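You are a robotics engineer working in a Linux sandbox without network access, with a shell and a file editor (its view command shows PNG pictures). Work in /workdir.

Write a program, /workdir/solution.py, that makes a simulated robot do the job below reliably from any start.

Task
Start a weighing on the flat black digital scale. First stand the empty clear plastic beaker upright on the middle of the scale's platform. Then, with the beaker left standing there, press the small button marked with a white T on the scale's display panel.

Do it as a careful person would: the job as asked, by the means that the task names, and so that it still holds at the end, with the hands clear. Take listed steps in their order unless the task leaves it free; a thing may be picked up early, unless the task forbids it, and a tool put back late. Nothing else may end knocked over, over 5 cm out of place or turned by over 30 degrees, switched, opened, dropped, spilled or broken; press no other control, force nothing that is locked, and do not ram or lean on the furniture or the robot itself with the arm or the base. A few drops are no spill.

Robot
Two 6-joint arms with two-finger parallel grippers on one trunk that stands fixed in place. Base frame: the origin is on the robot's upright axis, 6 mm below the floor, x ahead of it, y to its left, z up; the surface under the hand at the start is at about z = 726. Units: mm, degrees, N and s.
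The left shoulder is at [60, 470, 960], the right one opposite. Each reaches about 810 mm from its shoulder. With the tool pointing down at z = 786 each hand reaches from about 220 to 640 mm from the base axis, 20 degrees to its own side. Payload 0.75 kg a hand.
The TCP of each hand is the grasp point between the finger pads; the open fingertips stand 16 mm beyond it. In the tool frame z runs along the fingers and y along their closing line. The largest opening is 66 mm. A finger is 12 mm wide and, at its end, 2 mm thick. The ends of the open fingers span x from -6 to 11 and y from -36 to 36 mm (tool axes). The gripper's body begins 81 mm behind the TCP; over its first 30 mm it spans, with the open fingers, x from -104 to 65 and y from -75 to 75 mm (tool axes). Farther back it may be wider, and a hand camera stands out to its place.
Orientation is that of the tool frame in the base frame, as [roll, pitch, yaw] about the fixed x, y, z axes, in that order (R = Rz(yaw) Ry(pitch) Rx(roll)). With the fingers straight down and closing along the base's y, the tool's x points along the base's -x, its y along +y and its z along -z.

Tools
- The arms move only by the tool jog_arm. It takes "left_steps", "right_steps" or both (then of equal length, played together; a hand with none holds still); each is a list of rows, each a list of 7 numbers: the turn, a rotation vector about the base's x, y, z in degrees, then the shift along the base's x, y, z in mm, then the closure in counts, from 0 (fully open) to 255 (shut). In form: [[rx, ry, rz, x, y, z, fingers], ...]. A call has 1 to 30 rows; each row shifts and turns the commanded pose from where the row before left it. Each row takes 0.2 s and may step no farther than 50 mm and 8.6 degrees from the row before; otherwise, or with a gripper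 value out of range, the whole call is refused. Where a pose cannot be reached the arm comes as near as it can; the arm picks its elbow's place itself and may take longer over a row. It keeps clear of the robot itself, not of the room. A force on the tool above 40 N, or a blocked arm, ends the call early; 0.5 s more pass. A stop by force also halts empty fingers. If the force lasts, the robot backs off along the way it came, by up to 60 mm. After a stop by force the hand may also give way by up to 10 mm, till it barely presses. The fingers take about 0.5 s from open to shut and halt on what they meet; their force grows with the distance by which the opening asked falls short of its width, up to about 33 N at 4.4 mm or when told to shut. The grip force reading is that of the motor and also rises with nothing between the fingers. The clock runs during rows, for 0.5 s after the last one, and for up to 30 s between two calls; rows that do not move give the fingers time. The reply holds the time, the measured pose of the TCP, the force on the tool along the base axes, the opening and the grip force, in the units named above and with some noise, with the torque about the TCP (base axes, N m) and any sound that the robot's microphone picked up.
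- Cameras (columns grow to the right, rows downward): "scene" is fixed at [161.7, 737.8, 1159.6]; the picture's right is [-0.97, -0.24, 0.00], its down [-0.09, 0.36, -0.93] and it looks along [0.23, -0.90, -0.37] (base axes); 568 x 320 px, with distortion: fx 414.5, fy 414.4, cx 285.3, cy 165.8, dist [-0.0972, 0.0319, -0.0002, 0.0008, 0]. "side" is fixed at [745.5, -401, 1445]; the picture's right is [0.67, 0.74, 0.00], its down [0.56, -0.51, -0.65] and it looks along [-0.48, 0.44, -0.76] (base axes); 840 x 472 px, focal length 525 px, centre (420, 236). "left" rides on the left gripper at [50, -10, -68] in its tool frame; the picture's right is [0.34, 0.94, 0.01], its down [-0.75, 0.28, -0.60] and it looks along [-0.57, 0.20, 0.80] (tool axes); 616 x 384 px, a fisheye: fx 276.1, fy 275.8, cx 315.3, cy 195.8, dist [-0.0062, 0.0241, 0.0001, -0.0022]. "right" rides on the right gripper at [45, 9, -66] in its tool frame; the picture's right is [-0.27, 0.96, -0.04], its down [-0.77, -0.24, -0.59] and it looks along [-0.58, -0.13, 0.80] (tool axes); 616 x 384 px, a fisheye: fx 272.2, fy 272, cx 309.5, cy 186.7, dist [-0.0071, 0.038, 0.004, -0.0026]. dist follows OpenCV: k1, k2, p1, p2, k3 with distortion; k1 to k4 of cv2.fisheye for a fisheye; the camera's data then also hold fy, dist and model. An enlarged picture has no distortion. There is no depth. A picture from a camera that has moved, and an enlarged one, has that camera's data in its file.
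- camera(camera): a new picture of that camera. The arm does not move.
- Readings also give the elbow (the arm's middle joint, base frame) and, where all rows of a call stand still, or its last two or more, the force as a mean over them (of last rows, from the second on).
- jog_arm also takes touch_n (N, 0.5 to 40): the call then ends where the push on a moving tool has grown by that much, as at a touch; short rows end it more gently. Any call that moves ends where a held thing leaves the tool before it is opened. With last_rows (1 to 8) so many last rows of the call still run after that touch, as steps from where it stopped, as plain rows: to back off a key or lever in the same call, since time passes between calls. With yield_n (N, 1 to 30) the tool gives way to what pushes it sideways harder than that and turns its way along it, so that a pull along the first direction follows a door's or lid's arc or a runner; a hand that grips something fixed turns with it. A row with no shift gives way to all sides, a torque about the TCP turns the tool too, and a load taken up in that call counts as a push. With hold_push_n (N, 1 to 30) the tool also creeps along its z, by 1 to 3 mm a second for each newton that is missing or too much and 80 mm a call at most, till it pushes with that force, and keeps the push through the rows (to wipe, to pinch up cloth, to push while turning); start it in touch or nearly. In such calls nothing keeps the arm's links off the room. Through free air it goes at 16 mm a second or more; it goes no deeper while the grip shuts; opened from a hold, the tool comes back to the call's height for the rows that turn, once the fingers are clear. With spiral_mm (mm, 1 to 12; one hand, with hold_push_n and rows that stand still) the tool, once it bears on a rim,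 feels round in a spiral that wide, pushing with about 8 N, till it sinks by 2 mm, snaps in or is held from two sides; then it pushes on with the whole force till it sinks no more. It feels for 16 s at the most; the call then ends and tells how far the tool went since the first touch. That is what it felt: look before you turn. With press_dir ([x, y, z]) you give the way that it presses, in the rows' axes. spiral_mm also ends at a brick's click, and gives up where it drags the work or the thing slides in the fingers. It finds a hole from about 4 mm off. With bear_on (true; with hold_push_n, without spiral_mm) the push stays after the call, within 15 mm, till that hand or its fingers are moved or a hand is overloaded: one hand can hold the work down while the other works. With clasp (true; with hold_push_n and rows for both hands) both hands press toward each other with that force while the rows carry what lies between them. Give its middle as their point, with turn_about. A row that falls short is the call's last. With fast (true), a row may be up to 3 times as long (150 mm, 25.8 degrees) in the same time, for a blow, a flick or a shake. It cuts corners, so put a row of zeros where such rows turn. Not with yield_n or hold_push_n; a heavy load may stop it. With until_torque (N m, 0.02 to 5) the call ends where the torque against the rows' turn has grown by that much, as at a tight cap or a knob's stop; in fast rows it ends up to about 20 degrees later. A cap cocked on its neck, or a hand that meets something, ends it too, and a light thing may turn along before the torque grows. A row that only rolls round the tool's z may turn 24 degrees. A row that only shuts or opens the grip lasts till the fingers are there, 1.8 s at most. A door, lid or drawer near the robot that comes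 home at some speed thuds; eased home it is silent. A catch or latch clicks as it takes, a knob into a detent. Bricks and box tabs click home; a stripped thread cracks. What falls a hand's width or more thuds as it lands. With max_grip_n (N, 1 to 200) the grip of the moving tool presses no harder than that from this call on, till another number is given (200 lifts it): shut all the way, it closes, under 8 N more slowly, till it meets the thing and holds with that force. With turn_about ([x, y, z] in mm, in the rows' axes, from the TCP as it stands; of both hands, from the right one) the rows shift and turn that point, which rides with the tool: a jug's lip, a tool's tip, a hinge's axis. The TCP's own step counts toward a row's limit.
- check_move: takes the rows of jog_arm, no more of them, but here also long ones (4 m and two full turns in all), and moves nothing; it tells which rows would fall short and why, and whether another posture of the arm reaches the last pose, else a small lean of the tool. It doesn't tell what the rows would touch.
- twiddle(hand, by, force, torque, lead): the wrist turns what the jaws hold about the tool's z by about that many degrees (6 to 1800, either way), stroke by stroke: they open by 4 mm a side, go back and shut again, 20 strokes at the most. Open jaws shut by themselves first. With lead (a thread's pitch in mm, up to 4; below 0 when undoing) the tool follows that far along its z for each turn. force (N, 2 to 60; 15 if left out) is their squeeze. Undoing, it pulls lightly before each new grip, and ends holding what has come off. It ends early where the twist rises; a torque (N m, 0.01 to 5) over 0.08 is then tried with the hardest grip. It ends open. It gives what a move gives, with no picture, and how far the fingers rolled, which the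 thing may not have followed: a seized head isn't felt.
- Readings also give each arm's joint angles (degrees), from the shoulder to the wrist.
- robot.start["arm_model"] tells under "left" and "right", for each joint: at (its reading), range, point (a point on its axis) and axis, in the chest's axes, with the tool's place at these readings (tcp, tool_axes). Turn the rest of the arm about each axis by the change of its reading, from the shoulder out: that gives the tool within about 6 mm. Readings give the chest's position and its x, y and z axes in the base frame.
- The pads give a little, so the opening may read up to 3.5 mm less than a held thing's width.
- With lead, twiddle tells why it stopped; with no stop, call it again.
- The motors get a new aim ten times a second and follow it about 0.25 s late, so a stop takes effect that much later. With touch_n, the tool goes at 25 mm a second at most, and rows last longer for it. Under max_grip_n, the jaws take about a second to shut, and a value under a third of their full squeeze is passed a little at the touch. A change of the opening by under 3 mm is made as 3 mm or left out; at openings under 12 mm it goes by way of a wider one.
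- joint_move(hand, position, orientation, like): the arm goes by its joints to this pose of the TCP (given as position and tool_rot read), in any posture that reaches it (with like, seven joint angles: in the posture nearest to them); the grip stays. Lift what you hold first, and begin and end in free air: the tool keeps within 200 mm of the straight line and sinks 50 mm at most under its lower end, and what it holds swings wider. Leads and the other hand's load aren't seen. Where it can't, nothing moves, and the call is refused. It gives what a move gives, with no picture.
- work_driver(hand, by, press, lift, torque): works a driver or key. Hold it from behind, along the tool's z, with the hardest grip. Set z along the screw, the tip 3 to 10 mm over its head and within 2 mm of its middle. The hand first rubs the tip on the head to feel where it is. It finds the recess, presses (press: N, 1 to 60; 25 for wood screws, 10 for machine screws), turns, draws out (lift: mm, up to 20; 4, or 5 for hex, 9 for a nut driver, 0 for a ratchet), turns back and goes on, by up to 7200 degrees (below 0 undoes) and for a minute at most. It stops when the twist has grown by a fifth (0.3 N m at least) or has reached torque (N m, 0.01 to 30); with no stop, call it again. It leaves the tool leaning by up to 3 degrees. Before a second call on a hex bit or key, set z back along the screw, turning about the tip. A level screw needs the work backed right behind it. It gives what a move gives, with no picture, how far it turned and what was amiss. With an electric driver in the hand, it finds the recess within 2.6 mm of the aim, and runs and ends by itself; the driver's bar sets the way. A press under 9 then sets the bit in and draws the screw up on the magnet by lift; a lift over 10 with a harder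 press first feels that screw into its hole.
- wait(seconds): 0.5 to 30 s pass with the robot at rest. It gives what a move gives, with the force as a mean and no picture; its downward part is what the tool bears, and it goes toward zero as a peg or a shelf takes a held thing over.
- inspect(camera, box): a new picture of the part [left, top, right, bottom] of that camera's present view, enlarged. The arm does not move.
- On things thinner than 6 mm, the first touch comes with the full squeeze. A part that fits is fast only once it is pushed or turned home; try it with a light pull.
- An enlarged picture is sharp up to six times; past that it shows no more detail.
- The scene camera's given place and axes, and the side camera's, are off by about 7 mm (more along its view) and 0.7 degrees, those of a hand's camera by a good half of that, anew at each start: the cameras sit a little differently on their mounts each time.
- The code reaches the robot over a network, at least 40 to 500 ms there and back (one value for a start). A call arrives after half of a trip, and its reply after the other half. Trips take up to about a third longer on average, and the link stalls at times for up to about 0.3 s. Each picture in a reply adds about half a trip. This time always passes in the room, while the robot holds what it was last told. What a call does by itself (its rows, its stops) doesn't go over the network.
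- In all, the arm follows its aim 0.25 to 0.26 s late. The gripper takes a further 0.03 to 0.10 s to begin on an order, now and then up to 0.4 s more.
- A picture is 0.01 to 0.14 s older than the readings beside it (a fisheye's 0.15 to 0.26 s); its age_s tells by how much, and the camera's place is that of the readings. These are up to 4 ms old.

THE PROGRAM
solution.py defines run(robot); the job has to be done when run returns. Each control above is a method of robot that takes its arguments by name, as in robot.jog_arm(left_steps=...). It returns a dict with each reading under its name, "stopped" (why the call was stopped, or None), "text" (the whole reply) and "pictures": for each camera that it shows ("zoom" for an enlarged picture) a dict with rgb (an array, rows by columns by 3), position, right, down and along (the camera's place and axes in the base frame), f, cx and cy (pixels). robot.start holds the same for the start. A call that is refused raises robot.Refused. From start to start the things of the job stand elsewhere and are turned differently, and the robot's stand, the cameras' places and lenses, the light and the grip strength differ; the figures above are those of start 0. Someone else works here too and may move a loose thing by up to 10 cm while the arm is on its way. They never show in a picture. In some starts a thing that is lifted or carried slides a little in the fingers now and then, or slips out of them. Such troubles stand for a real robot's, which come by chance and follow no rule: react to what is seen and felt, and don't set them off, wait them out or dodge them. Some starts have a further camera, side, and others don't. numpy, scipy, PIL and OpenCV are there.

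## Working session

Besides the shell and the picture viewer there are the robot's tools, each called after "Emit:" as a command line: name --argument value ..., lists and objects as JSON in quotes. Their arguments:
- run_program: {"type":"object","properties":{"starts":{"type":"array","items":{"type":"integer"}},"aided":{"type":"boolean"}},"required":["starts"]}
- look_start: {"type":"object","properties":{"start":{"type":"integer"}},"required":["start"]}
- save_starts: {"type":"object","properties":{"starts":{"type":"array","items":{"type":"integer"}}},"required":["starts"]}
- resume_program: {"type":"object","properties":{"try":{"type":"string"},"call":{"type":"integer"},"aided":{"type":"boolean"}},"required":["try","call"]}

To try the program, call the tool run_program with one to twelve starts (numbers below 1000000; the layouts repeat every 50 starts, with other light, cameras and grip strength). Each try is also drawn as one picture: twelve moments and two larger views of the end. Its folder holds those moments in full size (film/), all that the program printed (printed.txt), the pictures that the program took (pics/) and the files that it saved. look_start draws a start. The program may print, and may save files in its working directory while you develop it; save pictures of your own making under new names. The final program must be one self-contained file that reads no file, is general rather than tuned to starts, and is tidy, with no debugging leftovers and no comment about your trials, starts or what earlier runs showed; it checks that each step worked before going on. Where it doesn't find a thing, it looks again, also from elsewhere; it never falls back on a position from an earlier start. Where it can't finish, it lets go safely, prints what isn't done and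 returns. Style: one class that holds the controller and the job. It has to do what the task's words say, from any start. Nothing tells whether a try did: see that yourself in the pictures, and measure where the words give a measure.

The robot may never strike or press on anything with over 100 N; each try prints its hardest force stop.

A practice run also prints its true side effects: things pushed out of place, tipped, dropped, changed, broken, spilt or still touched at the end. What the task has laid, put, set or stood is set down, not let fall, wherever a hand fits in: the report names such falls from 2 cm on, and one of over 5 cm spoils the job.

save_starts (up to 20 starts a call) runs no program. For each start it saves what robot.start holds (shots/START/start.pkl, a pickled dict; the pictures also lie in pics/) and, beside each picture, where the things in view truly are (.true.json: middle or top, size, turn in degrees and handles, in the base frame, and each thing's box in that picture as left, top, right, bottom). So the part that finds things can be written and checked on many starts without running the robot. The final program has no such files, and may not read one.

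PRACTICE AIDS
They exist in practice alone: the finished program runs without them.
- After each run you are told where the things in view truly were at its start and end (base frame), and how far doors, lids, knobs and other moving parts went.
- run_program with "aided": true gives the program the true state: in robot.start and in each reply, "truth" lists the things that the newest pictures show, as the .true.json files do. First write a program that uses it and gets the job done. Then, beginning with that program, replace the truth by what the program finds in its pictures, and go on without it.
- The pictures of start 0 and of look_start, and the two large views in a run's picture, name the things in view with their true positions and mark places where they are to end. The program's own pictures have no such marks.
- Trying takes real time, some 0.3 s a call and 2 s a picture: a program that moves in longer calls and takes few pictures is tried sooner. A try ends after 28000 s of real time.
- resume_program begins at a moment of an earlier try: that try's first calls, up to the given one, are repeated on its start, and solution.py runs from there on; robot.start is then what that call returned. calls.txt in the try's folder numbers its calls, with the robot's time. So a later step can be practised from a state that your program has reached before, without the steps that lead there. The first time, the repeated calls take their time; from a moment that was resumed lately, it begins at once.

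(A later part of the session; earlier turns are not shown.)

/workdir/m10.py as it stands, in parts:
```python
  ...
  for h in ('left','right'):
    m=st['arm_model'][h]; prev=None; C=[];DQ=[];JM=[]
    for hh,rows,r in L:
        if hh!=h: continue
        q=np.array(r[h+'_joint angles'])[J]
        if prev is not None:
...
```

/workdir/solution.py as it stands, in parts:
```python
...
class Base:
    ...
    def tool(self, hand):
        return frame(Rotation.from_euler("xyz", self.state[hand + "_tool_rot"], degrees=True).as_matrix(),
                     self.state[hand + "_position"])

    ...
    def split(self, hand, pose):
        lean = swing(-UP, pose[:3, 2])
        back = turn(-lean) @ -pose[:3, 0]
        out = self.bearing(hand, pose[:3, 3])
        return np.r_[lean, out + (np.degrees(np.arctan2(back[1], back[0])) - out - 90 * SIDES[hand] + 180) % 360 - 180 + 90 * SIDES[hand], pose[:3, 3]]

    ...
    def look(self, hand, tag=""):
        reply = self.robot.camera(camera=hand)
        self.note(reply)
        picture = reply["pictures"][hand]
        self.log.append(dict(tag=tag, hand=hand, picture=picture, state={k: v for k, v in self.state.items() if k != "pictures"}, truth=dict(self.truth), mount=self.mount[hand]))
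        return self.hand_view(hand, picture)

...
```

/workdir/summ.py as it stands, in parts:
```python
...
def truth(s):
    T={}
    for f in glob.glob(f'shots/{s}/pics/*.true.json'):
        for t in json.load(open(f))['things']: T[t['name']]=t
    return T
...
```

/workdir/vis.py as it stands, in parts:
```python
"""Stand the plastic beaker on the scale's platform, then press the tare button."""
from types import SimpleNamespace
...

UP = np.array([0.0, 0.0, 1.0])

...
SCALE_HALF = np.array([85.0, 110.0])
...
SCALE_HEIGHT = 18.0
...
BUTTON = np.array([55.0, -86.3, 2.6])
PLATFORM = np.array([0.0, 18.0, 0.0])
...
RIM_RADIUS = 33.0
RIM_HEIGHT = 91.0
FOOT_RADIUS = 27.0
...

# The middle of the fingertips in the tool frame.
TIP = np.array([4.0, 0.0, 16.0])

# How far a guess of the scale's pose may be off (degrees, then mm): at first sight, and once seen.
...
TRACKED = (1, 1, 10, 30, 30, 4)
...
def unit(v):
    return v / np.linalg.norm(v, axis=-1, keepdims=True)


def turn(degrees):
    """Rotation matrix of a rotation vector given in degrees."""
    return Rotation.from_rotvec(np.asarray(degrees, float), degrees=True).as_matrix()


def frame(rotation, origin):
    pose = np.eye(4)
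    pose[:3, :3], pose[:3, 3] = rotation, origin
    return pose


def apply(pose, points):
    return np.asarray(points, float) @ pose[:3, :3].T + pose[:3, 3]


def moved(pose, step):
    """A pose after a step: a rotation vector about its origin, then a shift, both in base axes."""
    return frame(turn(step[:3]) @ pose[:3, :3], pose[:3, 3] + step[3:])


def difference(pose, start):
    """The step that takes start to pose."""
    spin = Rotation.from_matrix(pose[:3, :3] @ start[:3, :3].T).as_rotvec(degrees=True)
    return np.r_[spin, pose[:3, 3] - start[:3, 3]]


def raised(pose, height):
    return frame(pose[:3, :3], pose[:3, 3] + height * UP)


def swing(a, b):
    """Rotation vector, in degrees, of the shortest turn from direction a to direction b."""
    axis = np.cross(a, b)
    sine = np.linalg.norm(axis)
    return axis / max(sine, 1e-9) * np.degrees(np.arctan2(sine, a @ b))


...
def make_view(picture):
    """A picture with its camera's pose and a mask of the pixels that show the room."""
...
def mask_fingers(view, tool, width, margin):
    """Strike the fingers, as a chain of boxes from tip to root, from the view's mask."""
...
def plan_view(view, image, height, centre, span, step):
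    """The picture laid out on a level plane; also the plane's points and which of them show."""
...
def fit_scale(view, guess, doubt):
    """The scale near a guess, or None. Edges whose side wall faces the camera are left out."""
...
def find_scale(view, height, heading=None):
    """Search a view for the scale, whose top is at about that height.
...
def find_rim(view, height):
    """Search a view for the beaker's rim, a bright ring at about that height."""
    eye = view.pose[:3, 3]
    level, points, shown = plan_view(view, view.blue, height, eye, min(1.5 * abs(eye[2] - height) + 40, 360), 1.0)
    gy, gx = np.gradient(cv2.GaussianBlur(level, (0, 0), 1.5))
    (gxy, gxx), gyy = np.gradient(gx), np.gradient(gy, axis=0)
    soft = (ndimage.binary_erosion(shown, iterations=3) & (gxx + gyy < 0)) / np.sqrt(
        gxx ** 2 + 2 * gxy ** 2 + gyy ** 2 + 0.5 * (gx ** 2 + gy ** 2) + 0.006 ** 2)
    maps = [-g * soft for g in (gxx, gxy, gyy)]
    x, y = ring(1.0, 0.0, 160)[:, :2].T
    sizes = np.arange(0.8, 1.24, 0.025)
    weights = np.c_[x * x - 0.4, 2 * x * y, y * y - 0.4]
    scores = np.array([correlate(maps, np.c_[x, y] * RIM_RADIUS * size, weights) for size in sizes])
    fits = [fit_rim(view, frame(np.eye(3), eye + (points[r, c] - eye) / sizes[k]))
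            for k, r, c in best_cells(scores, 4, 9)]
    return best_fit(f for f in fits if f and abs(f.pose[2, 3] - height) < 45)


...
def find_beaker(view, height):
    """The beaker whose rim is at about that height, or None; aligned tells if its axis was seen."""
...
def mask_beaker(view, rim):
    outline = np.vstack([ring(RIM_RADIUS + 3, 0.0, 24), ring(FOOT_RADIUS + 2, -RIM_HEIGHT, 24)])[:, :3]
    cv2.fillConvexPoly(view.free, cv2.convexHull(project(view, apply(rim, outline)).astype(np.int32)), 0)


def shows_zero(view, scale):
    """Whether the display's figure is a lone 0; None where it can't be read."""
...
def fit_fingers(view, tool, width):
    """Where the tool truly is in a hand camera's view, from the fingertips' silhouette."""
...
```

```bash
cd /workdir; sed -i '/DEBUG/d' vis.py; python3 - <<'E'
s=open('vis.py').read()
s=s.replace('''# The middle of the fingertips in the tool frame.
TIP = np.array([4.0, 0.0, 16.0])
''','''# The arms. TIP is the middle of the fingertips in the tool frame.
SIDES = {"left": 1.0, "right": -1.0}
JOINTS = [0, 1, 3, 4, 5, 6]
TIP = np.array([4.0, 0.0, 16.0])
HAND_LENGTH = 200.0
STRETCH = 578.0
OPEN = 66.0

# The pinch on the beaker's wall: leans of the tool, opening, depth under the rim and squeeze.
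LEANS = (35.0, 42.0, 50.0)
STRADDLE = 36.0
PINCH_DEPTH = 16.0
SQUEEZE = 20.0
''')
open('vis.py','w').write(s)
E
cat > job.py <<'E'


def flat(v):
    return np.asarray(v, float) * [1, 1, 0]


def foot(beaker):
    return apply(beaker, -RIM_HEIGHT * UP)


def heading(v):
    return np.degrees(np.arctan2(v[1], v[0]))


class Weighing:
    """The arm controller and the job. A step that fails raises RuntimeError and is tried anew."""

    def __init__(self, robot):
        self.robot = robot
        self.state = robot.start
        self.arms = robot.start["arm_model"]
        self.chest = frame(np.array(robot.start["chest axes"]).T, robot.start["chest position"])
        self.shoulder = {hand: apply(self.chest, self.arms[hand]["point"][1]) for hand in SIDES}
        self.opening = dict.fromkeys(SIDES, OPEN)
        self.lead = dict.fromkeys(SIDES, np.zeros(6))  # each joint's aim, within its friction band
        self.level = dict.fromkeys(SIDES, np.eye(3))  # turns the tool as read into the tool as seen
        self.mount = dict.fromkeys(SIDES, np.eye(4))  # corrects the camera's place on the hand
        self.mount_seen = dict.fromkeys(SIDES, 0.5)
        self.counter = COUNTER_GUESS
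        self.scale = None
        self.beaker = None
        self.load = None
        self.standing = False
        self.tared = False

    # ---- Moving ----

    def tool(self, hand, levelled=True):
        rotation = Rotation.from_euler("xyz", self.state[hand + "_tool_rot"], degrees=True).as_matrix()
        return frame(self.level[hand] @ rotation if levelled else rotation, self.state[hand + "_position"])

    def joints(self, hand):
        return np.array(self.state[hand + "_joint angles"])[JOINTS]

    def jacobian(self, hand, angles):
        """The tool's step for one degree of each joint."""
        arm, pose, axes, pivots = self.arms[hand], self.chest, [], []
        for index, angle in zip(JOINTS, angles):
            axis, point = unit(np.array(arm["axis"][index])), np.array(arm["point"][index])
            axes.append(pose[:3, :3] @ axis)
            pivots.append(apply(pose, point))
            rotation = turn(axis * (angle - arm["at"][index]))
            pose = pose @ frame(rotation, point - rotation @ point)
        return np.hstack([axes, np.radians(np.cross(axes, apply(pose, arm["tcp"]) - pivots))]).T

    def wrist(self, hand, pose):
        """The way from the shoulder to the wrist at a pose of the tool."""
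        return apply(pose, -HAND_LENGTH * UP) - self.shoulder[hand]

    def path(self, hand, target, stride):
        """Poses on the line to the target, rolling the way round that the wrist allows."""
        ends = []
        for pose in (self.tool(hand), target):
            lean = swing(-UP, pose[:3, 2])
            middle = heading(pose[:3, 3] - self.shoulder[hand]) - 90 * SIDES[hand]
            yaw = middle + (heading(turn(-lean) @ pose[:3, 0]) - middle + 180) % 360 - 180
            ends.append(np.r_[lean, yaw, pose[:3, 3]])
        change = ends[1] - ends[0]
        count = int(max(np.linalg.norm(change[4:]) / stride, np.linalg.norm(change[:4]) / 6.5)) + 2
        return [frame(turn(p[:3]) @ turn(p[3] * UP) @ np.diag([1.0, -1.0, -1.0]), p[4:])
                for p in np.linspace(*ends, count)]

    def jog(self, hand, steps, **options):
        closure = round(255 * (1 - self.opening[hand] / OPEN))
        rows = []
        for step in steps:
            parts = int(max(np.linalg.norm(step[:3]) / 8.4, np.linalg.norm(step[3:]) / 48)) + 1
            rows += [[*map(float, step / parts), closure]] * parts
        for first in range(0, len(rows), 30):
            self.state = self.robot.jog_arm(**{hand + "_steps": rows[first:first + 30]}, **options)
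            if self.state["stopped"]:
                self.lead[hand] = np.zeros(6)
                raise RuntimeError(self.state["stopped"])

    def move(self, hand, target, stride):
        """Go straight to a pose. A joint that reverses is first led across its friction band."""
        poses, angles, lead, steps = self.path(hand, target, stride), self.joints(hand), self.lead[hand], []
        for before, after in zip(poses, poses[1:]):
            shoulder_band = 0.25 + 0.0018 * np.linalg.norm(flat(self.wrist(hand, after)))
            band = np.array([0.15, shoulder_band, 0.48, 0.15, 0.28, 0.18])
            jacobian, step = self.jacobian(hand, angles), difference(after, before)
            change = np.linalg.solve(jacobian.T @ jacobian + 1e-4 * np.eye(6), jacobian.T @ step)
            wanted = np.clip(lead + 10 * change, -band, band)
            steps.append(step + jacobian @ (wanted - lead))
            angles, lead = angles + change, wanted
        self.jog(hand, steps)
        short = np.linalg.lstsq(self.jacobian(hand, self.joints(hand)), difference(target, self.tool(hand)),
                                rcond=1e-3)[0]
        self.lead[hand] = np.clip(lead + short, -band, band)

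    def reach(self, hand, target, stride=10.0, within=2.5):
        """Move, and correct by the readings till the tool is at the target."""
        for _ in range(4):
            self.move(hand, target, stride)
            error = difference(target, self.tool(hand))
            if np.linalg.norm(error[3:]) < within and np.linalg.norm(error[:3]) < within:
                return
        if np.linalg.norm(error[3:]) > within + 15:
            raise RuntimeError(f"the {hand} arm falls short")

    def travel(self, hand, target, within=15.0):
        """Go to a pose above the work, rising first if the hand is down among the things."""
        tool = self.tool(hand)
        clear = self.counter + SCALE_HEIGHT + RIM_HEIGHT + 70
        if tool[2, 3] < clear - 20:
            self.move(hand, raised(tool, clear - tool[2, 3]), 15.0)
        self.opening[hand] = OPEN
        self.reach(hand, target, 30.0, within)

    def grip(self, hand, opening):
        self.opening[hand] = opening
        self.jog(hand, [np.zeros(6)] * 3, max_grip_n=SQUEEZE)

    def attitude(self, hand, point, lean):
        """Fingers leaning away from the shoulder with the camera on top, where it looks down."""
        yaw = heading(point - self.shoulder[hand]) - 22 * SIDES[hand]
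        return turn(yaw * UP) @ turn([0, -lean, 0]) @ np.diag([1.0, -1.0, -1.0])

    def distance(self, hand, point):
        return np.linalg.norm(flat(point - self.shoulder[hand]))

    def nearer_hand(self, point):
        return min(SIDES, key=lambda hand: self.distance(hand, point))

    def park(self, hand):
        place = self.shoulder[hand] + [330, -90 * SIDES[hand], 40]
        if np.linalg.norm(self.tool(hand)[:3, 3] - place) > 30:
            self.travel(hand, frame(self.attitude(hand, place, 15), place), 25.0)

    def make_room(self, hand):
        self.park("left" if hand == "right" else "right")

    def hover(self, hand, point, height=250.0):
        """Bring the hand's camera over a point, or as near as the arm reaches."""
        rotation = self.attitude(hand, point, LEANS[0])
        pose = frame(rotation, flat(point) + (self.counter + height) * UP - 30 * unit(flat(rotation[:, 2])))
        wrist = self.wrist(hand, pose)
        excess = np.linalg.norm(flat(wrist)) - np.sqrt(STRETCH ** 2 - wrist[2] ** 2)
        pose[:3, 3] -= max(excess, 0) * unit(flat(wrist))
        self.make_room(hand)
        self.travel(hand, pose)

    # ---- Looking ----

    def look(self, hand, picture=None):
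        """A view from the hand's camera, whose place is corrected by where the fingertips show."""
        view = make_view(picture or self.robot.camera(camera=hand)["pictures"][hand])
        read, width = self.tool(hand, levelled=False), self.state[hand + "_width"]
        if self.mount_seen[hand] < 0.97 and width > OPEN - 2:
            fingers = fit_fingers(view, read, width)
            if fingers.seen > self.mount_seen[hand]:
                self.mount[hand], self.mount_seen[hand] = np.linalg.inv(fingers.pose) @ read, fingers.seen
        view.pose = self.tool(hand) @ self.mount[hand] @ np.linalg.inv(read) @ view.pose
        mask_fingers(view, self.tool(hand), width, 4)
        return view

    def level_by(self, hand, view, pose):
        """Correct the hand's tilt, and the view's, by a thing that stands level; returns its pose."""
        rotation, pivot = turn(swing(pose[:3, 2], UP)), self.tool(hand)[:3, 3]
        correction = frame(rotation, pivot - rotation @ pivot)
        self.level[hand] = rotation @ self.level[hand]
        view.pose = correction @ view.pose
        return correction @ pose

    def see_scale(self, hand, view):
        result = find_scale(view, self.counter + SCALE_HEIGHT)
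        if result and result.seen > 0.7:
            self.scale = self.level_by(hand, view, result.pose)
            self.counter = self.scale[2, 3] - SCALE_HEIGHT
        elif result:
            self.scale = result.pose
        return result is not None

    def see_beaker(self, hand, view):
        result = find_beaker(view, self.counter + RIM_HEIGHT + SCALE_HEIGHT / 2)
        if result:
            self.beaker = result.pose
        return result is not None

    def track_scale(self, view):
        """Follow the scale in a close view that shows only part of it."""
        yaw = heading(self.scale[:3, 0])
        result = (fit_scale(view, frame(turn(yaw * UP), self.scale[:3, 3]), TRACKED)
                  or find_scale(view, self.scale[2, 3], yaw))
        if result:
            self.scale = result.pose
        return result is not None

    def search(self, see, near, name, hand=None):
        """Look over near, then over the rest of the counter, till see finds its thing."""
        spots = [np.array([x, y, 0.0]) for x in (340, 450, 560) for y in (-320, -160, 0, 160, 320)]
        spots.sort(key=lambda spot: np.linalg.norm(flat(spot - near)))
        for index, spot in enumerate([near] + spots):
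            looker = hand if hand and index == 0 else self.nearer_hand(spot)
            self.hover(looker, spot)
            view = self.look(looker)
            if see(looker, view):
                return view
        raise RuntimeError(f"{name} is nowhere to be seen")

    def survey(self):
        """Know roughly where both things are, and where each camera sits on its hand."""
        middle = (self.shoulder["left"] + self.shoulder["right"]) / 2 + [390, 0, 0]
        for hand in SIDES:
            if self.mount_seen[hand] < 0.85:
                self.park(hand)
                self.look(hand)
        if self.scale is None:
            self.search(self.see_scale, middle, "the scale")
        if self.beaker is None:
            self.search(self.see_beaker, middle, "the beaker")

    def overview(self, hand):
        """See the whole scale from above with that hand."""
        for _ in range(3):
            before = self.scale[:3, 3]
            view = self.search(self.see_scale, before, "the scale", hand)
            if np.linalg.norm(flat(self.scale[:3, 3] - before)) < 40:
                break
        return view

    def beaker_stands(self, hand, within):
        """Whether the beaker stands upright within so many mm of the platform's middle."""
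        self.standing = False
        if not self.see_beaker(hand, self.overview(hand)):
            self.search(self.see_beaker, foot(self.beaker), "the standing beaker")
        offset = apply(np.linalg.inv(self.scale), self.beaker[:3, 3]) - PLATFORM - RIM_HEIGHT * UP
        self.standing = np.linalg.norm(flat(offset)) < within and abs(offset[2]) < 15
        return self.standing

    # ---- The beaker ----

    def plan(self):
        """The hand and lean for the next carry, and whether that hand gets to the platform."""
        start, goal = foot(self.beaker), apply(self.scale, PLATFORM)
        needed = max(self.distance(self.nearer_hand(point), point) for point in (start, goal))
        for lean in LEANS:
            span = STRETCH + np.hypot(HAND_LENGTH * np.sin(np.radians(lean)), RIM_RADIUS)
            if needed <= span:
                farthest = {hand: max(self.distance(hand, start), self.distance(hand, goal)) for hand in SIDES}
                hand = min(farthest, key=farthest.get)
                return (hand, lean, True) if farthest[hand] <= span else (self.nearer_hand(start), lean, False)
        raise RuntimeError("the beaker or the scale is out of reach")

    def handover_spot(self, view):
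        """A bare place on the counter, clear of the scale, that both hands reach."""
        middle = (self.shoulder["left"] + self.shoulder["right"]) / 2
        level, points, shown = plan_view(view, view.grey, self.counter, middle + [390, 0, 0], 260, 4.0)
        busy = shown & (np.hypot(*np.gradient(cv2.GaussianBlur(level, (0, 0), 1.0))) > 0.08)
        outside = np.abs(apply(np.linalg.inv(self.scale), points)[..., :2]) - SCALE_HALF
        cost = np.max([np.linalg.norm(flat(points - shoulder), axis=-1) for shoulder in self.shoulder.values()], 0)
        cost += 25 * (ndimage.distance_transform_edt(~busy) * 4.0 < RIM_RADIUS + 10)
        cost[np.linalg.norm(np.maximum(outside, 0), axis=-1) < FOOT_RADIUS + 35] = np.inf
        cost[points[..., 0] < middle[0] + 280] = np.inf
        return points.reshape(-1, 3)[cost.argmin()]

    def pinch_pose(self, hand, lean):
        """The tool astride the beaker's wall, with the beaker on the camera's side."""
        rotation = self.attitude(hand, self.beaker[:3, 3], lean)
        ahead = (PINCH_DEPTH + 4) / 2 * np.tan(np.radians(lean + 10)) * unit(flat(rotation[:, 2]))
        tips = self.beaker[:3, 3] + SIDES[hand] * (RIM_RADIUS - 3) * rotation[:, 1] + ahead - PINCH_DEPTH * UP
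        return frame(rotation, tips - rotation @ TIP)

    def pick_up(self, hand, lean):
        """Come down on the beaker in stages, looking at each, and pinch its wall."""
        heights, slack, stage = (110, 40, 0), (30, 10, 5), 0
        self.make_room(hand)
        for _ in range(12):
            aim = self.pinch_pose(hand, lean)
            if stage == 0:
                self.travel(hand, raised(aim, heights[0]))
            else:
                self.opening[hand] = STRADDLE
                self.reach(hand, raised(aim, heights[stage]))
            view = self.look(hand)
            result = find_beaker(view, self.beaker[2, 3])
            if result is None:
                self.search(self.see_beaker, foot(self.beaker), "the standing beaker", hand)
                raise RuntimeError("the beaker was not where it had been seen")
            self.beaker = result.pose
            if result.aligned and np.linalg.norm(swing(result.pose[:3, 2], UP)) < 7:
                self.beaker = self.level_by(hand, view, result.pose)
            if np.linalg.norm(self.pinch_pose(hand, lean)[:3, 3] - aim[:3, 3]) > 45:
                raise RuntimeError("the beaker has been moved")
            miss = np.linalg.norm(raised(self.pinch_pose(hand, lean), heights[stage])[:3, 3] - self.tool(hand)[:3, 3])
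            if miss < slack[stage]:
                stage += 1
            elif miss > 14:
                stage = 0
            if stage == len(heights):
                self.grip(hand, 0.0)
                self.load = SimpleNamespace(hand=hand, lean=lean, origin=foot(self.beaker),
                                            pose=np.linalg.inv(self.tool(hand)) @ self.beaker)
                self.check_grip()
                return
        raise RuntimeError("the fingers did not get astride the beaker's wall")

    def check_grip(self):
        if self.state[self.load.hand + "_width"] < 0.8:
            raise RuntimeError("the beaker is not between the fingers")

    def carried(self):
        return self.tool(self.load.hand) @ self.load.pose

    def see_load(self):
        """See how the beaker hangs in the fingers; returns the view with the beaker masked."""
        self.check_grip()
        view, expected = self.look(self.load.hand), self.carried()
        result = find_beaker(view, expected[2, 3])
        if result is None or np.linalg.norm(result.pose[:3, 3] - expected[:3, 3]) > 25:
            raise RuntimeError("the beaker does not show in the fingers")
        self.load.pose = np.linalg.inv(self.tool(self.load.hand)) @ result.pose
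        mask_beaker(view, result.pose)
        return view

    def carry(self, point, within=3.0):
        """Bring the beaker's foot to a point, turning the hand so that the beaker hangs upright."""
        load = self.load
        rotation = self.attitude(load.hand, point, load.lean)
        righting = swing(rotation @ load.pose[:3, 2], UP)
        rotation = turn(righting * min(1.0, 9 / (np.linalg.norm(righting) + 1e-9))) @ rotation
        self.reach(load.hand, frame(rotation, point - rotation @ foot(load.pose)), 14.0, within)
        self.check_grip()

    def lift(self, height):
        """Raise the beaker's foot to that height."""
        hand = self.load.hand
        self.reach(hand, raised(self.tool(hand), height - foot(self.carried())[2]), within=5.0)

    def set_down(self, point):
        """Lower the beaker till it meets the surface at that point, and let go of it."""
        hand = self.load.hand
        self.carry(point + 7 * UP)
        bearing = self.state[hand + "_force"][2]
        for _ in range(6):
            miss = point - foot(self.carried())
            self.move(hand, moved(self.tool(hand), np.r_[0, 0, 0, 0.5 * flat(miss) - 2.5 * UP]), 2.0)
            gap = foot(self.carried())[2] - point[2]
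            pushing = self.state[hand + "_force"][2] - max(bearing, 5) > 3.5
            if gap < -3 or (pushing and gap < 5):
                break
        self.release()

    def release(self):
        hand, self.beaker, self.load = self.load.hand, self.carried(), None
        self.grip(hand, STRADDLE)
        self.move(hand, raised(self.tool(hand), 70), 15.0)

    def transfer(self):
        """Carry the beaker onto the platform, or toward the other hand; returns the hand if it got there."""
        hand, lean, direct = self.plan()
        spot = self.handover_spot(self.overview(hand))
        if self.plan() != (hand, lean, direct):
            return None
        self.pick_up(hand, lean)
        above = self.scale[2, 3] + 22
        self.lift(max(above, self.load.origin[2] + 22))
        self.see_load()
        if not direct:
            self.carry(flat(spot) + above * UP, 6.0)
            self.see_load()
            self.set_down(flat(spot) + self.load.origin[2] * UP)
            return None
        for _ in range(5):
            self.carry(apply(self.scale, PLATFORM) + 22 * UP)
            if not self.track_scale(self.see_load()):
                raise RuntimeError("the scale does not show under the beaker")
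            if np.linalg.norm(flat(apply(self.scale, PLATFORM) - foot(self.carried()))) < 10:
                self.set_down(apply(self.scale, PLATFORM))
                return hand
        raise RuntimeError("the beaker did not get over the platform's middle")

    def stand_beaker(self):
        goal = apply(self.scale, PLATFORM)
        hand = self.nearer_hand(goal) if np.linalg.norm(flat(foot(self.beaker) - goal)) < 50 else None
        for attempt in range(8):
            if hand and self.beaker_stands(hand, 12 + attempt):
                return
            self.tared = False
            hand = self.transfer()
        raise RuntimeError("the beaker does not stand on the platform's middle")

    # ---- The button ----

    def press_pose(self, hand, height):
        """The fingertips so high over the button, with the hand leaning away from the beaker."""
        button = apply(self.scale, BUTTON)
        axis = np.cross(unit(flat(apply(self.scale, PLATFORM) - button)), UP)
        for lean in (12, 20, 28):
            rotation = turn(lean * axis) @ self.attitude(hand, button, 0)
            pose = frame(rotation, button - rotation @ (TIP - [1.5, 0, 0]))
            if np.linalg.norm(self.wrist(hand, pose)) < STRETCH:
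                break
        return raised(pose, height)

    def aim_at_button(self, hand):
        """Come down in stages, looking at each, till the fingertips are just over the button."""
        self.make_room(hand)
        self.travel(hand, self.press_pose(hand, 120))
        for height in (45, 12, 12, 12, 12, 12):
            if not self.track_scale(self.look(hand)):
                raise RuntimeError("the scale does not show under the hand")
            miss = self.press_pose(hand, 12)[:3, 3] - self.tool(hand)[:3, 3]
            if np.linalg.norm(flat(miss)) > 45:
                raise RuntimeError("the scale has been moved")
            if np.linalg.norm(flat(miss)) < 3.5 and abs(miss[2]) < 7:
                return
            self.reach(hand, self.press_pose(hand, height))
        raise RuntimeError("the fingertips did not get over the button")

    def press_tare(self):
        """Press till the button clicks or bottoms out, then read the display; returns the hand."""
        hand = self.nearer_hand(apply(self.scale, BUTTON))
        self.aim_at_button(hand)
        self.grip(hand, 0.0)
        clicked = False
        for _ in range(16):
            height = self.tool(hand)[2, 3] - self.press_pose(hand, 0)[2, 3]
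            if clicked or height < -12 or self.state[hand + "_force"][2] > 28:
                break
            self.move(hand, self.press_pose(hand, height - 3), 2.0)
            clicked = "click" in str(self.state.get("heard"))
        self.move(hand, self.press_pose(hand, 70), 15.0)
        self.grip(hand, OPEN)
        view = self.look(hand)
        zero = shows_zero(view, self.scale) if self.track_scale(view) else None
        self.tared = clicked if zero is None else zero
        if not self.tared:
            raise RuntimeError("the display has not gone to zero")
        return hand

    # ---- The job ----

    def attempt(self, step):
        """Run a step; tells whether it went through."""
        try:
            step()
        except (RuntimeError, self.robot.Refused) as trouble:
            print(f"Setback: {trouble}")
            return False
        return True

    def put_back(self):
        self.check_grip()
        origin = self.load.origin
        if np.linalg.norm(flat(origin - foot(self.carried()))) > 15:
            self.lift(self.scale[2, 3] + 25)
            self.carry(flat(origin) + (self.scale[2, 3] + 25) * UP, 6.0)
        self.set_down(origin)

    def let_go(self):
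        """Empty the hand after a setback: a beaker that is still held goes back where it stood."""
        if self.load and not self.attempt(self.put_back) and self.load:
            self.attempt(self.release)

    def work(self):
        self.survey()
        self.stand_beaker()
        if not self.tared and not self.beaker_stands(self.press_tare(), 22):
            raise RuntimeError("the beaker has left the platform's middle")

    def run(self):
        for hand in SIDES:
            view = self.look(hand, self.robot.start["pictures"].get(hand))
            self.see_scale(hand, view)
            if self.beaker is None:
                self.see_beaker(hand, view)
        for _ in range(8):
            if self.attempt(self.work):
                break
            self.let_go()
        for hand in SIDES:
            self.attempt(lambda: self.park(hand))
        if not self.standing:
            print("Not done: the beaker is not seen standing on the platform's middle, so no weighing is started.")
        elif not self.tared:
            print("Not done: the beaker stands on the scale, but the scale is not tared.")
        else:
            print("Done: the beaker stands on the scale and the scale is tared.")


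def run(robot):
    Weighing(robot).run()
E
sed -i 's/^UP = np.array(\[0.0, 0.0, 1.0\])$/UP = np.array([0.0, 0.0, 1.0])\nCOUNTER_GUESS = 726.0  # nominal height, only to begin the first search/' vis.py
cat > wrap.py <<'E'


class Dev(Weighing):
    def __init__(self, robot):
        super().__init__(robot); self.log=[]; self.truth={}; self.note(robot.start); self.tag=''
        np.set_printoptions(precision=1,suppress=True,linewidth=200)
        for name in 'overview pick_up lift see_load carry set_down release beaker_stands aim_at_button press_tare plan handover_spot grip track_scale search stand_up'.split():
            if hasattr(self,name): self.wrap(name)
    def note(self,r):
        for t in r.get('truth',[]): self.truth[t['name']]=t
    def tr(self):
        b=self.truth.get('plastic beaker'); p=self.truth.get('kitchen scale pan')
        return '' if not(b and p) else f"| B {b['centre']} {b['tilt']} {b['foot_top_z'][0]} P {p['top']}".replace('.0','')
    def wrap(self,name):
        f=getattr(self,name)
        def g(*a,**k):
            self.tag=name; r=f(*a,**k); x=''
            if name in('plan','handover_spot','track_scale'): x=r
            if name in('overview','track_scale'): x=f'{x} goal {apply(self.scale,PLATFORM)} lev {[Rotation.from_matrix(l).as_rotvec(degrees=True)[:2].round(1).tolist() for l in self.level.values()]}'
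            if name=='beaker_stands': x=f'{r} {apply(np.linalg.inv(self.scale), self.beaker[:3, 3]) - PLATFORM - RIM_HEIGHT * UP}'
            if self.load: x=f"{x} foot {foot(self.carried())} tilt {swing(UP,self.carried()[:3,2])[:2]} inhand {self.load.pose[:3,3]} w {self.state[self.load.hand+'_width']} {self.state[self.load.hand+'_grasp_force']}"
            print(self.state['time'],name,x,self.tr()); return r
        setattr(self,name,g)
    def jog(self,hand,steps,**o):
        try: super().jog(hand,steps,**o)
        finally: self.note(self.state)
    def move(self,hand,target,stride):
        super().move(hand,target,stride)
        print('    .',hand[0],self.tool(hand)[:3,3],difference(self.tool(hand),target),'F',self.state[hand+'_force'],self.joints(hand)[3:],self.state.get('heard',''),self.tr())
    def look(self,hand,picture=None):
        if picture is None:
            r=self.robot.camera(camera=hand); self.note(r); picture=r['pictures'][hand]
        v=super().look(hand,picture)
        self.log.append(dict(tag=self.tag,time=self.state['time'],hand=hand,picture=picture,pose=v.pose.copy(),tool=self.tool(hand),width=self.state[hand+'_width'],truth=dict(self.truth),scale=self.scale,beaker=self.beaker,counter=self.counter))
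        print('    look',len(self.log)-1,hand,'%.2f'%self.mount_seen[hand])
        return v


def run(robot):
    import pickle
    j=Dev(robot)
    try: j.run()
    finally: pickle.dump(j.log,open('log.pkl','wb'))
E
cat vis.py job.py wrap.py > solution.py; python3 -c "import solution"
```

```text
(no output)
```

Emit:
run_program --starts '[0,1,3]' --aided true

```text
start 0: the program ran to its end; ended at 180 s after 119 calls; force stops 0; side effects: none; picture: runs/007_start0/film.png
truly, at the start (base frame, mm): plastic beaker middle [471.0, 189.0, 772.0], turned -151.0 degrees; kitchen scale pan top [502.0, -124.0, 744.0], turned -95.0 degrees; kitchen scale tare button middle [394.0, -170.0, 745.0], slid to -0.0 (shut 0.0, open 2.0); kitchen scale middle [484.0, -122.0, 735.0], turned -95.0 degrees; plaster pack middle [643.0, 264.0, 732.0], turned -122.0 degrees; tablet strip middle [652.0, 257.0, 740.0], turned -122.0 degrees; left bench drawer middle [408.0, 208.0, 597.0], slid to 0.0 (shut 0.0, open 330.0); sponge middle [474.0, -496.0, 741.0]; tube cap middle [749.0, 212.0, 737.0], turned -1.0 degrees; ointment tube middle [750.0, 251.0, 732.0], turned -1.0 degrees
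truly, at the end (base frame, mm): plastic beaker middle [499.0, -126.0, 790.0], turned -148.0 degrees; kitchen scale pan top [502.0, -124.0, 744.0], turned -95.0 degrees; kitchen scale tare button middle [394.0, -170.0, 745.0], slid to -0.0 (shut 0.0, open 2.0); sponge middle [474.0, -496.0, 741.0]; kitchen scale middle [484.0, -122.0, 735.0], turned -95.0 degrees; plaster pack middle [643.0, 264.0, 732.0], turned -122.0 degrees; tablet strip middle [652.0, 257.0, 740.0], turned -122.0 degrees; digital thermometer middle [454.0, -675.0, 731.0], turned -97.0 degrees; antiseptic bottle middle [708.0, 391.0, 742.0], turned -6.0 degrees; bottle cap middle [713.0, 433.0, 742.0], turned -6.0 degrees; tablet strip middle [690.0, 510.0, 729.0], turned -3.0 degrees; first-aid box lid middle [671.0, -575.0, 731.0], turned -74.0 degrees; short tablet strip middle [735.0, 445.0, 745.0], turned 83.0 degrees; cut tablet strip middle [743.0, 416.0, 732.0], turned -96.0 degrees
truly, parts that move: kitchen scale tare button slides from 0 (shut) to 2 (open) mm: -0 at the start, -0 to 1.6 on the way, -0 at the end; left bench drawer slides from 0 (shut) to 330 (open) mm: 0 at the start, 0 to 0 on the way, 0 at the end; thermometer button slides from 0 (shut) to 1 (open) mm: -0 at the start, -0 to -0 on the way, -0 at the end
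6. ] lev [[-0.9, 0.3], [-2.7, -1.6]] | B [499, -126, 790] 0 744 P [502, -124, 744]
    . r [ 392.8 -174.   775.5] [-0.1  0.3  0.   0.7 -0.5  0.3] F [-10.5, -10.9, 5.4] [ -2.9  31.6 161.2]  | B [499, -126, 790] 0 744 P [502, -124, 744]
    look 30 right 1.00
159.4 track_scale True goal [ 507.1 -131.6  743.2] lev [[-0.9, 0.3], [-2.7, -1.6]] | B [499, -126, 790] 0 744 P [502, -124, 744]
159.4 aim_at_button  | B [499, -126, 790] 0 744 P [502, -124, 744]
162.8 grip  | B [499, -126, 790] 0 744 P [502, -124, 744]
    . r [ 391.4 -172.9  772.1] [ 0.1 -0.2 -0.1  0.1  0.3  0.8] F [4.1, 2.7, 6.3] [ -3.7  30.4 162.3]  | B [499, -126, 790] 0 744 P [502, -124, 744]
    . r [ 390.9 -173.1  769.3] [ 0.  -0.1  0.1 -0.4  0.1  0.2] F [-9.6, -8.5, 5.1] [ -3.7  30.1 162.1]  | B [499, -126, 790] 0 744 P [502, -124, 744]
    . r [ 391.2 -173.2  766.5] [ 0.  -0.1  0.1 -0.1 -0.   0.2] F [-10.9, -10.2, 6.1] [ -3.7  29.7 162.1]  | B [499, -126, 790] 0 744 P [502, -124, 744]
    . r [ 393.  -172.8  763.8] [ 0.5 -0.1 -0.3  1.7  0.4  0.3] F [-10.2, -8.1, 5.4] [ -3.1  29.1 161.9]  | B [499, -126, 790] 0 744 P [502, -124, 744]
    . r [ 393.3 -172.6  761.4] [ 0.4 -0.2 -0.2  2.   0.6  0.6] F [-2.3, -2.8, 7.7] [ -3.4  28.8 162. ] click | B [499, -126, 790] 0 744 P [502, -124, 744]
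    . r [ 393.7 -170.3  829. ] [-0.4  0.  -0.   2.4  2.9 -2.8] F [-1.7, -2.1, -10.5] [ -3.1  40.  161.4]  | B [499, -126, 790] 0 744 P [502, -124, 744]
171.1 grip  | B [499, -126, 790] 0 744 P [502, -124, 744]
    look 31 right 1.00
171.1 track_scale True goal [ 506.3 -130.1  744.7] lev [[-0.9, 0.3], [-2.7, -1.6]] | B [499, -126, 790] 0 744 P [502, -124, 744]
171.1 press_tare  | B [499, -126, 790] 0 744 P [502, -124, 744]
    . r [ 399.8 -163.5  913.6] [ 0.2 -0.6 -0.3  6.7  6.3  2.6] F [-0.1, -1.0, -9.5] [ -2.6  54.1 160.7]  | B [499, -126, 790] 0 744 P [502, -124, 744]
    . r [ 476.8 -147.1  985.1] [ 0.8 -0.4  0.5  3.1  6.6  3.1] F [-15.2, -8.2, -2.6] [ 29.9  44.1 133.5]  | B [499, -126, 790] 0 744 P [502, -124, 744]
    look 32 right 1.00
174.8 search  | B [499, -126, 790] 0 744 P [502, -124, 744]
174.8 overview  goal [ 508.1 -125.1  747.4] lev [[-0.9, 0.3], [-3.2, -2.1]] | B [499, -126, 790] 0 744 P [502, -124, 744]
174.8 beaker_stands True [ 2.6 -5.1  3.7] | B [499, -126, 790] 0 744 P [502, -124, 744]
    . r [ 396.  -377.1 1007. ] [ 1.  -2.1 -0.4  6.1  2.9  6.9] F [14.8, 3.1, 1.9] [ 12.3  63.1 148.6]  | B [499, -126, 790] 0 744 P [502, -124, 744]
Done: the beaker stands on the scale and the scale is tared.

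start 1: the program ran to its end; ended at 82 s after 53 calls; force stops 0; side effects: none; picture: runs/007_start1/film.png
truly, at the start (base frame, mm): plastic beaker middle [408.0, 63.0, 759.0], turned 73.0 degrees; kitchen scale pan top [467.0, -161.0, 731.0], turned -79.0 degrees; kitchen scale tare button middle [375.0, -234.0, 732.0], slid to -0.0 (shut 0.0, open 2.0); kitchen scale middle [449.0, -164.0, 722.0], turned -79.0 degrees; tablet strip middle [543.0, 251.0, 726.0], turned -97.0 degrees; plaster pack middle [532.0, 252.0, 718.0], turned -97.0 degrees; sponge middle [474.0, -610.0, 727.0]
truly, at the end (base frame, mm): plastic beaker middle [471.0, -160.0, 777.0], turned 48.0 degrees; kitchen scale pan top [467.0, -161.0, 731.0], turned -79.0 degrees; kitchen scale tare button middle [375.0, -234.0, 732.0], slid to -0.0 (shut 0.0, open 2.0); tablet strip middle [543.0, 251.0, 726.0], turned -97.0 degrees; plaster pack middle [532.0, 252.0, 718.0], turned -97.0 degrees; kitchen scale middle [449.0, -164.0, 722.0], turned -79.0 degrees; antiseptic bottle middle [621.0, 378.0, 728.0], turned -2.0 degrees; bottle cap middle [622.0, 421.0, 728.0], turned -2.0 degrees; sponge middle [474.0, -610.0, 727.0]; tablet strip middle [593.0, 495.0, 715.0], turned 2.0 degrees; short tablet strip middle [643.0, 434.0, 732.0], turned 88.0 degrees; first-aid box middle [703.0, 374.0, 750.0], turned -92.0 degrees; ointment tube middle [675.0, 242.0, 719.0], turned 4.0 degrees; eye drop carton middle [693.0, 508.0, 728.0], turned -94.0 degrees; antiseptic bottle middle [735.0, 407.0, 731.0], turned -91.0 degrees; first-aid box lid middle [666.0, -570.0, 717.0], turned -55.0 degrees
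truly, parts that move: kitchen scale tare button slides from 0 (shut) to 2 (open) mm: -0 at the start, -0 to 2 on the way, -0 at the end
 0.5 -0.  -0.2 -0.9  0.7] F [4.5, 1.7, 6.1] [ -1.6  26.2 159.4]  | B [471, -160, 777] 0 731 P [467, -161, 731]
    look 11 right 1.00
60.7 track_scale True goal [ 465.7 -154.9  732.1] lev [[0.0, 0.0], [0.2, 1.4]] | B [471, -160, 777] 0 731 P [467, -161, 731]
    . r [ 372.3 -233.3  760.9] [-0.1 -0.1  0.1  1.5  0.7 -0.3] F [-8.0, -6.4, 6.4] [ -2.1  20.3 159.9]  | B [471, -160, 777] 0 731 P [467, -161, 731]
    look 12 right 1.00
62.5 track_scale True goal [ 466.1 -154.1  734.2] lev [[0.0, 0.0], [0.2, 1.4]] | B [471, -160, 777] 0 731 P [467, -161, 731]
62.5 aim_at_button  | B [471, -160, 777] 0 731 P [467, -161, 731]
66.2 grip  | B [471, -160, 777] 0 731 P [467, -161, 731]
    . r [ 370.8 -234.6  757.1] [-0.2  0.3  0.3 -0.9 -0.8 -0.9] F [2.6, 3.9, 2.2] [ -1.1  20.  158.6]  | B [471, -160, 777] 0 731 P [467, -161, 731]
    . r [ 370.4 -234.6  753.1] [-0.1  0.4  0.2 -1.3 -0.8 -1. ] F [5.9, 2.8, 6.0] [ -0.8  19.3 158.4]  | B [471, -160, 777] 0 731 P [467, -161, 731]
    . r [ 371.2 -234.5  750.5] [-0.   0.1 -0.2 -0.5 -0.7  0.4] F [-7.3, -6.2, 7.9] [ -1.8  18.6 159.8]  | B [471, -160, 777] 0 731 P [467, -161, 731]
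    . r [ 371.8 -233.9  748.6] [-0.   0.1 -0.1  0.1 -0.1  1.1] F [-10.7, -9.5, 11.6] [ -1.7  18.3 159.6] click | B [471, -160, 777] 0 731 P [467, -161, 731]
    . r [ 372.9 -232.3  816.9] [ 0.   0.  -0.2  1.2  1.5 -3.7] F [-1.5, -2.9, -10.5] [ -1.   30.1 159.1]  | B [471, -160, 777] 0 731 P [467, -161, 731]
74.1 grip  | B [471, -160, 777] 0 731 P [467, -161, 731]
    look 13 right 1.00
74.1 track_scale True goal [ 465.5 -153.9  733.2] lev [[0.0, 0.0], [0.2, 1.4]] | B [471, -160, 777] 0 731 P [467, -161, 731]
74.1 press_tare  | B [471, -160, 777] 0 731 P [467, -161, 731]
    . r [ 377.2 -228.2  894.2] [ 0.2 -0.2 -0.1  4.6  3.8 -1.2] F [-2.4, -1.5, -9.7] [ -1.   44.4 159.3]  | B [471, -160, 777] 0 731 P [467, -161, 731]
    . r [ 440.4 -177.7  973.7] [ 1.1 -0.6 -1.1  7.1  6.1  7.3] F [-6.3, -3.0, -5.3] [ 27.3  36.3 133.1]  | B [471, -160, 777] 0 731 P [467, -161, 731]
    look 14 right 1.00
77.6 search  | B [471, -160, 777] 0 731 P [467, -161, 731]
77.6 overview  goal [ 472.4 -155.2  735. ] lev [[0.0, 0.0], [-0.4, 1.5]] | B [471, -160, 777] 0 731 P [467, -161, 731]
77.6 beaker_stands True [1.4 1.7 4.4] | B [471, -160, 777] 0 731 P [467, -161, 731]
    . r [ 398.3 -376.1 1007.4] [ 0.1 -1.2  0.7  8.2  3.7  7.3] F [14.0, 3.8, 1.8] [  7.5  60.8 150.9]  | B [471, -160, 777] 0 731 P [467, -161, 731]
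Done: the beaker stands on the scale and the scale is tared.

start 3: the program ran to its end; ended at 134 s after 82 calls; force stops 0; side effects: none; picture: runs/007_start3/film.png
truly, at the start (base frame, mm): plastic beaker middle [468.0, 249.0, 769.0], turned -143.0 degrees; kitchen scale pan top [525.0, -49.0, 741.0], turned -104.0 degrees; kitchen scale tare button middle [411.0, -78.0, 742.0], slid to -0.0 (shut 0.0, open 2.0); kitchen scale middle [508.0, -45.0, 732.0], turned -104.0 degrees
truly, at the end (base frame, mm): plastic beaker middle [526.0, -49.0, 787.0], turned 169.0 degrees; kitchen scale pan top [525.0, -49.0, 741.0], turned -104.0 degrees; kitchen scale tare button middle [411.0, -78.0, 742.0], slid to -0.0 (shut 0.0, open 2.0); sponge middle [509.0, -491.0, 737.0]; digital thermometer middle [558.0, -589.0, 728.0], turned -90.0 degrees; antiseptic bottle middle [679.0, 499.0, 738.0], turned 1.0 degrees; thermometer button middle [611.0, -589.0, 733.0], slid to -0.0 (shut 0.0, open 1.0); plaster pack middle [689.0, 321.0, 728.0], turned -147.0 degrees; tablet strip middle [694.0, 311.0, 736.0], turned -147.0 degrees; bottle cap middle [679.0, 542.0, 738.0], turned 1.0 degrees; short tablet strip middle [699.0, 557.0, 742.0], turned 90.0 degrees; ointment tube middle [738.0, 366.0, 729.0], turned 6.0 degrees; tube cap middle [742.0, 327.0, 734.0], turned 6.0 degrees
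truly, parts that move: kitchen scale tare button slides from 0 (shut) to 2 (open) mm: -0 at the start, -0 to 0.8 on the way, -0 at the end; thermometer button slides from 0 (shut) to 1 (open) mm: -0 at the start, -0 to -0 on the way, -0 at the end
 787] 0 741 P [525, -49, 741]
    look 19 right 1.00
108.2 track_scale True goal [522.  -35.7 740. ] lev [[-0.6, 1.0], [0.3, 2.8]] | B [526, -49, 787] 0 741 P [525, -49, 741]
    . r [403.9 -74.5 773.7] [-0.1 -0.3  0.  -1.6 -0.4  2.3] F [-0.7, 0.9, 6.3] [-14.2  42.6 171.2]  | B [526, -49, 787] 0 741 P [525, -49, 741]
    . r [405.9 -72.9 771.1] [ 0.1 -0.5  0.   0.4  1.2 -0.3] F [-6.0, -6.0, 5.3] [-14.2  42.3 171.2]  | B [526, -49, 787] 0 741 P [525, -49, 741]
    look 20 right 1.00
111.2 track_scale True goal [522.  -36.  740.6] lev [[-0.6, 1.0], [0.3, 2.8]] | B [526, -49, 787] 0 741 P [525, -49, 741]
111.2 aim_at_button  | B [526, -49, 787] 0 741 P [525, -49, 741]
114.9 grip  | B [526, -49, 787] 0 741 P [525, -49, 741]
    . r [404.5 -78.1 765.5] [-0.5 -0.  -0.4 -1.  -3.5 -2.4] F [2.9, 3.2, 3.8] [-14.5  42.1 171.7]  | B [526, -49, 787] 0 741 P [525, -49, 741]
    . r [403.5 -76.5 761.7] [ 0.   0.2  0.  -2.  -1.9 -0.8] F [-8.5, -10.9, 5.3] [-13.9  41.3 171. ]  | B [526, -49, 787] 0 741 P [525, -49, 741]
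    . r [406.8 -72.2 760. ] [ 0.4 -0.2 -0.1  1.3  2.4  1.3] F [-9.1, -13.0, 5.6] [-14.1  41.  171.4]  | B [526, -49, 787] 0 741 P [525, -49, 741]
    . r [406.8 -72.1 758.9] [ 0.5 -0.4  0.4  1.3  2.5  1.9] F [3.4, 4.5, 5.7] [-14.2  40.6 171. ] click | B [526, -49, 787] 0 741 P [525, -49, 741]
    . r [406.9 -71.4 825.2] [-0.1  0.   0.3  1.4  3.2 -5. ] F [-0.5, -0.2, -9.3] [-12.2  50.  168.2]  | B [526, -49, 787] 0 741 P [525, -49, 741]
123.8 grip  | B [526, -49, 787] 0 741 P [525, -49, 741]
    look 21 right 1.00
123.8 track_scale True goal [521.7 -35.5 739.5] lev [[-0.6, 1.0], [0.3, 2.8]] | B [526, -49, 787] 0 741 P [525, -49, 741]
123.8 press_tare  | B [526, -49, 787] 0 741 P [525, -49, 741]
    . r [413.4 -63.  904.8] [ 0.5 -0.4 -0.2  6.3  8.8  3. ] F [0.9, 1.0, -8.3] [-10.6  62.1 165.5]  | B [526, -49, 787] 0 741 P [525, -49, 741]
    . r [496.5 -54.9 977.9] [ 0.7  0.7 -2.4  4.4  4.9  5.1] F [0.7, 0.8, -5.7] [ 18.2  46.5 145.8]  | B [526, -49, 787] 0 741 P [525, -49, 741]
    look 22 right 1.00
128.0 search  | B [526, -49, 787] 0 741 P [525, -49, 741]
128.0 overview  goal [529.8 -45.2 742.7] lev [[-0.6, 1.0], [0.1, 2.6]] | B [526, -49, 787] 0 741 P [525, -49, 741]
128.0 beaker_stands True [ 0.  -1.5  4.9] | B [526, -49, 787] 0 741 P [525, -49, 741]
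    . r [ 391.9 -380.1 1018.4] [-0.5 -0.9  1.6  1.9  0.1 18.6] F [11.8, 3.9, 0.2] [  6.2  62.3 150.7]  | B [526, -49, 787] 0 741 P [525, -49, 741]
Done: the beaker stands on the scale and the scale is tared.
```

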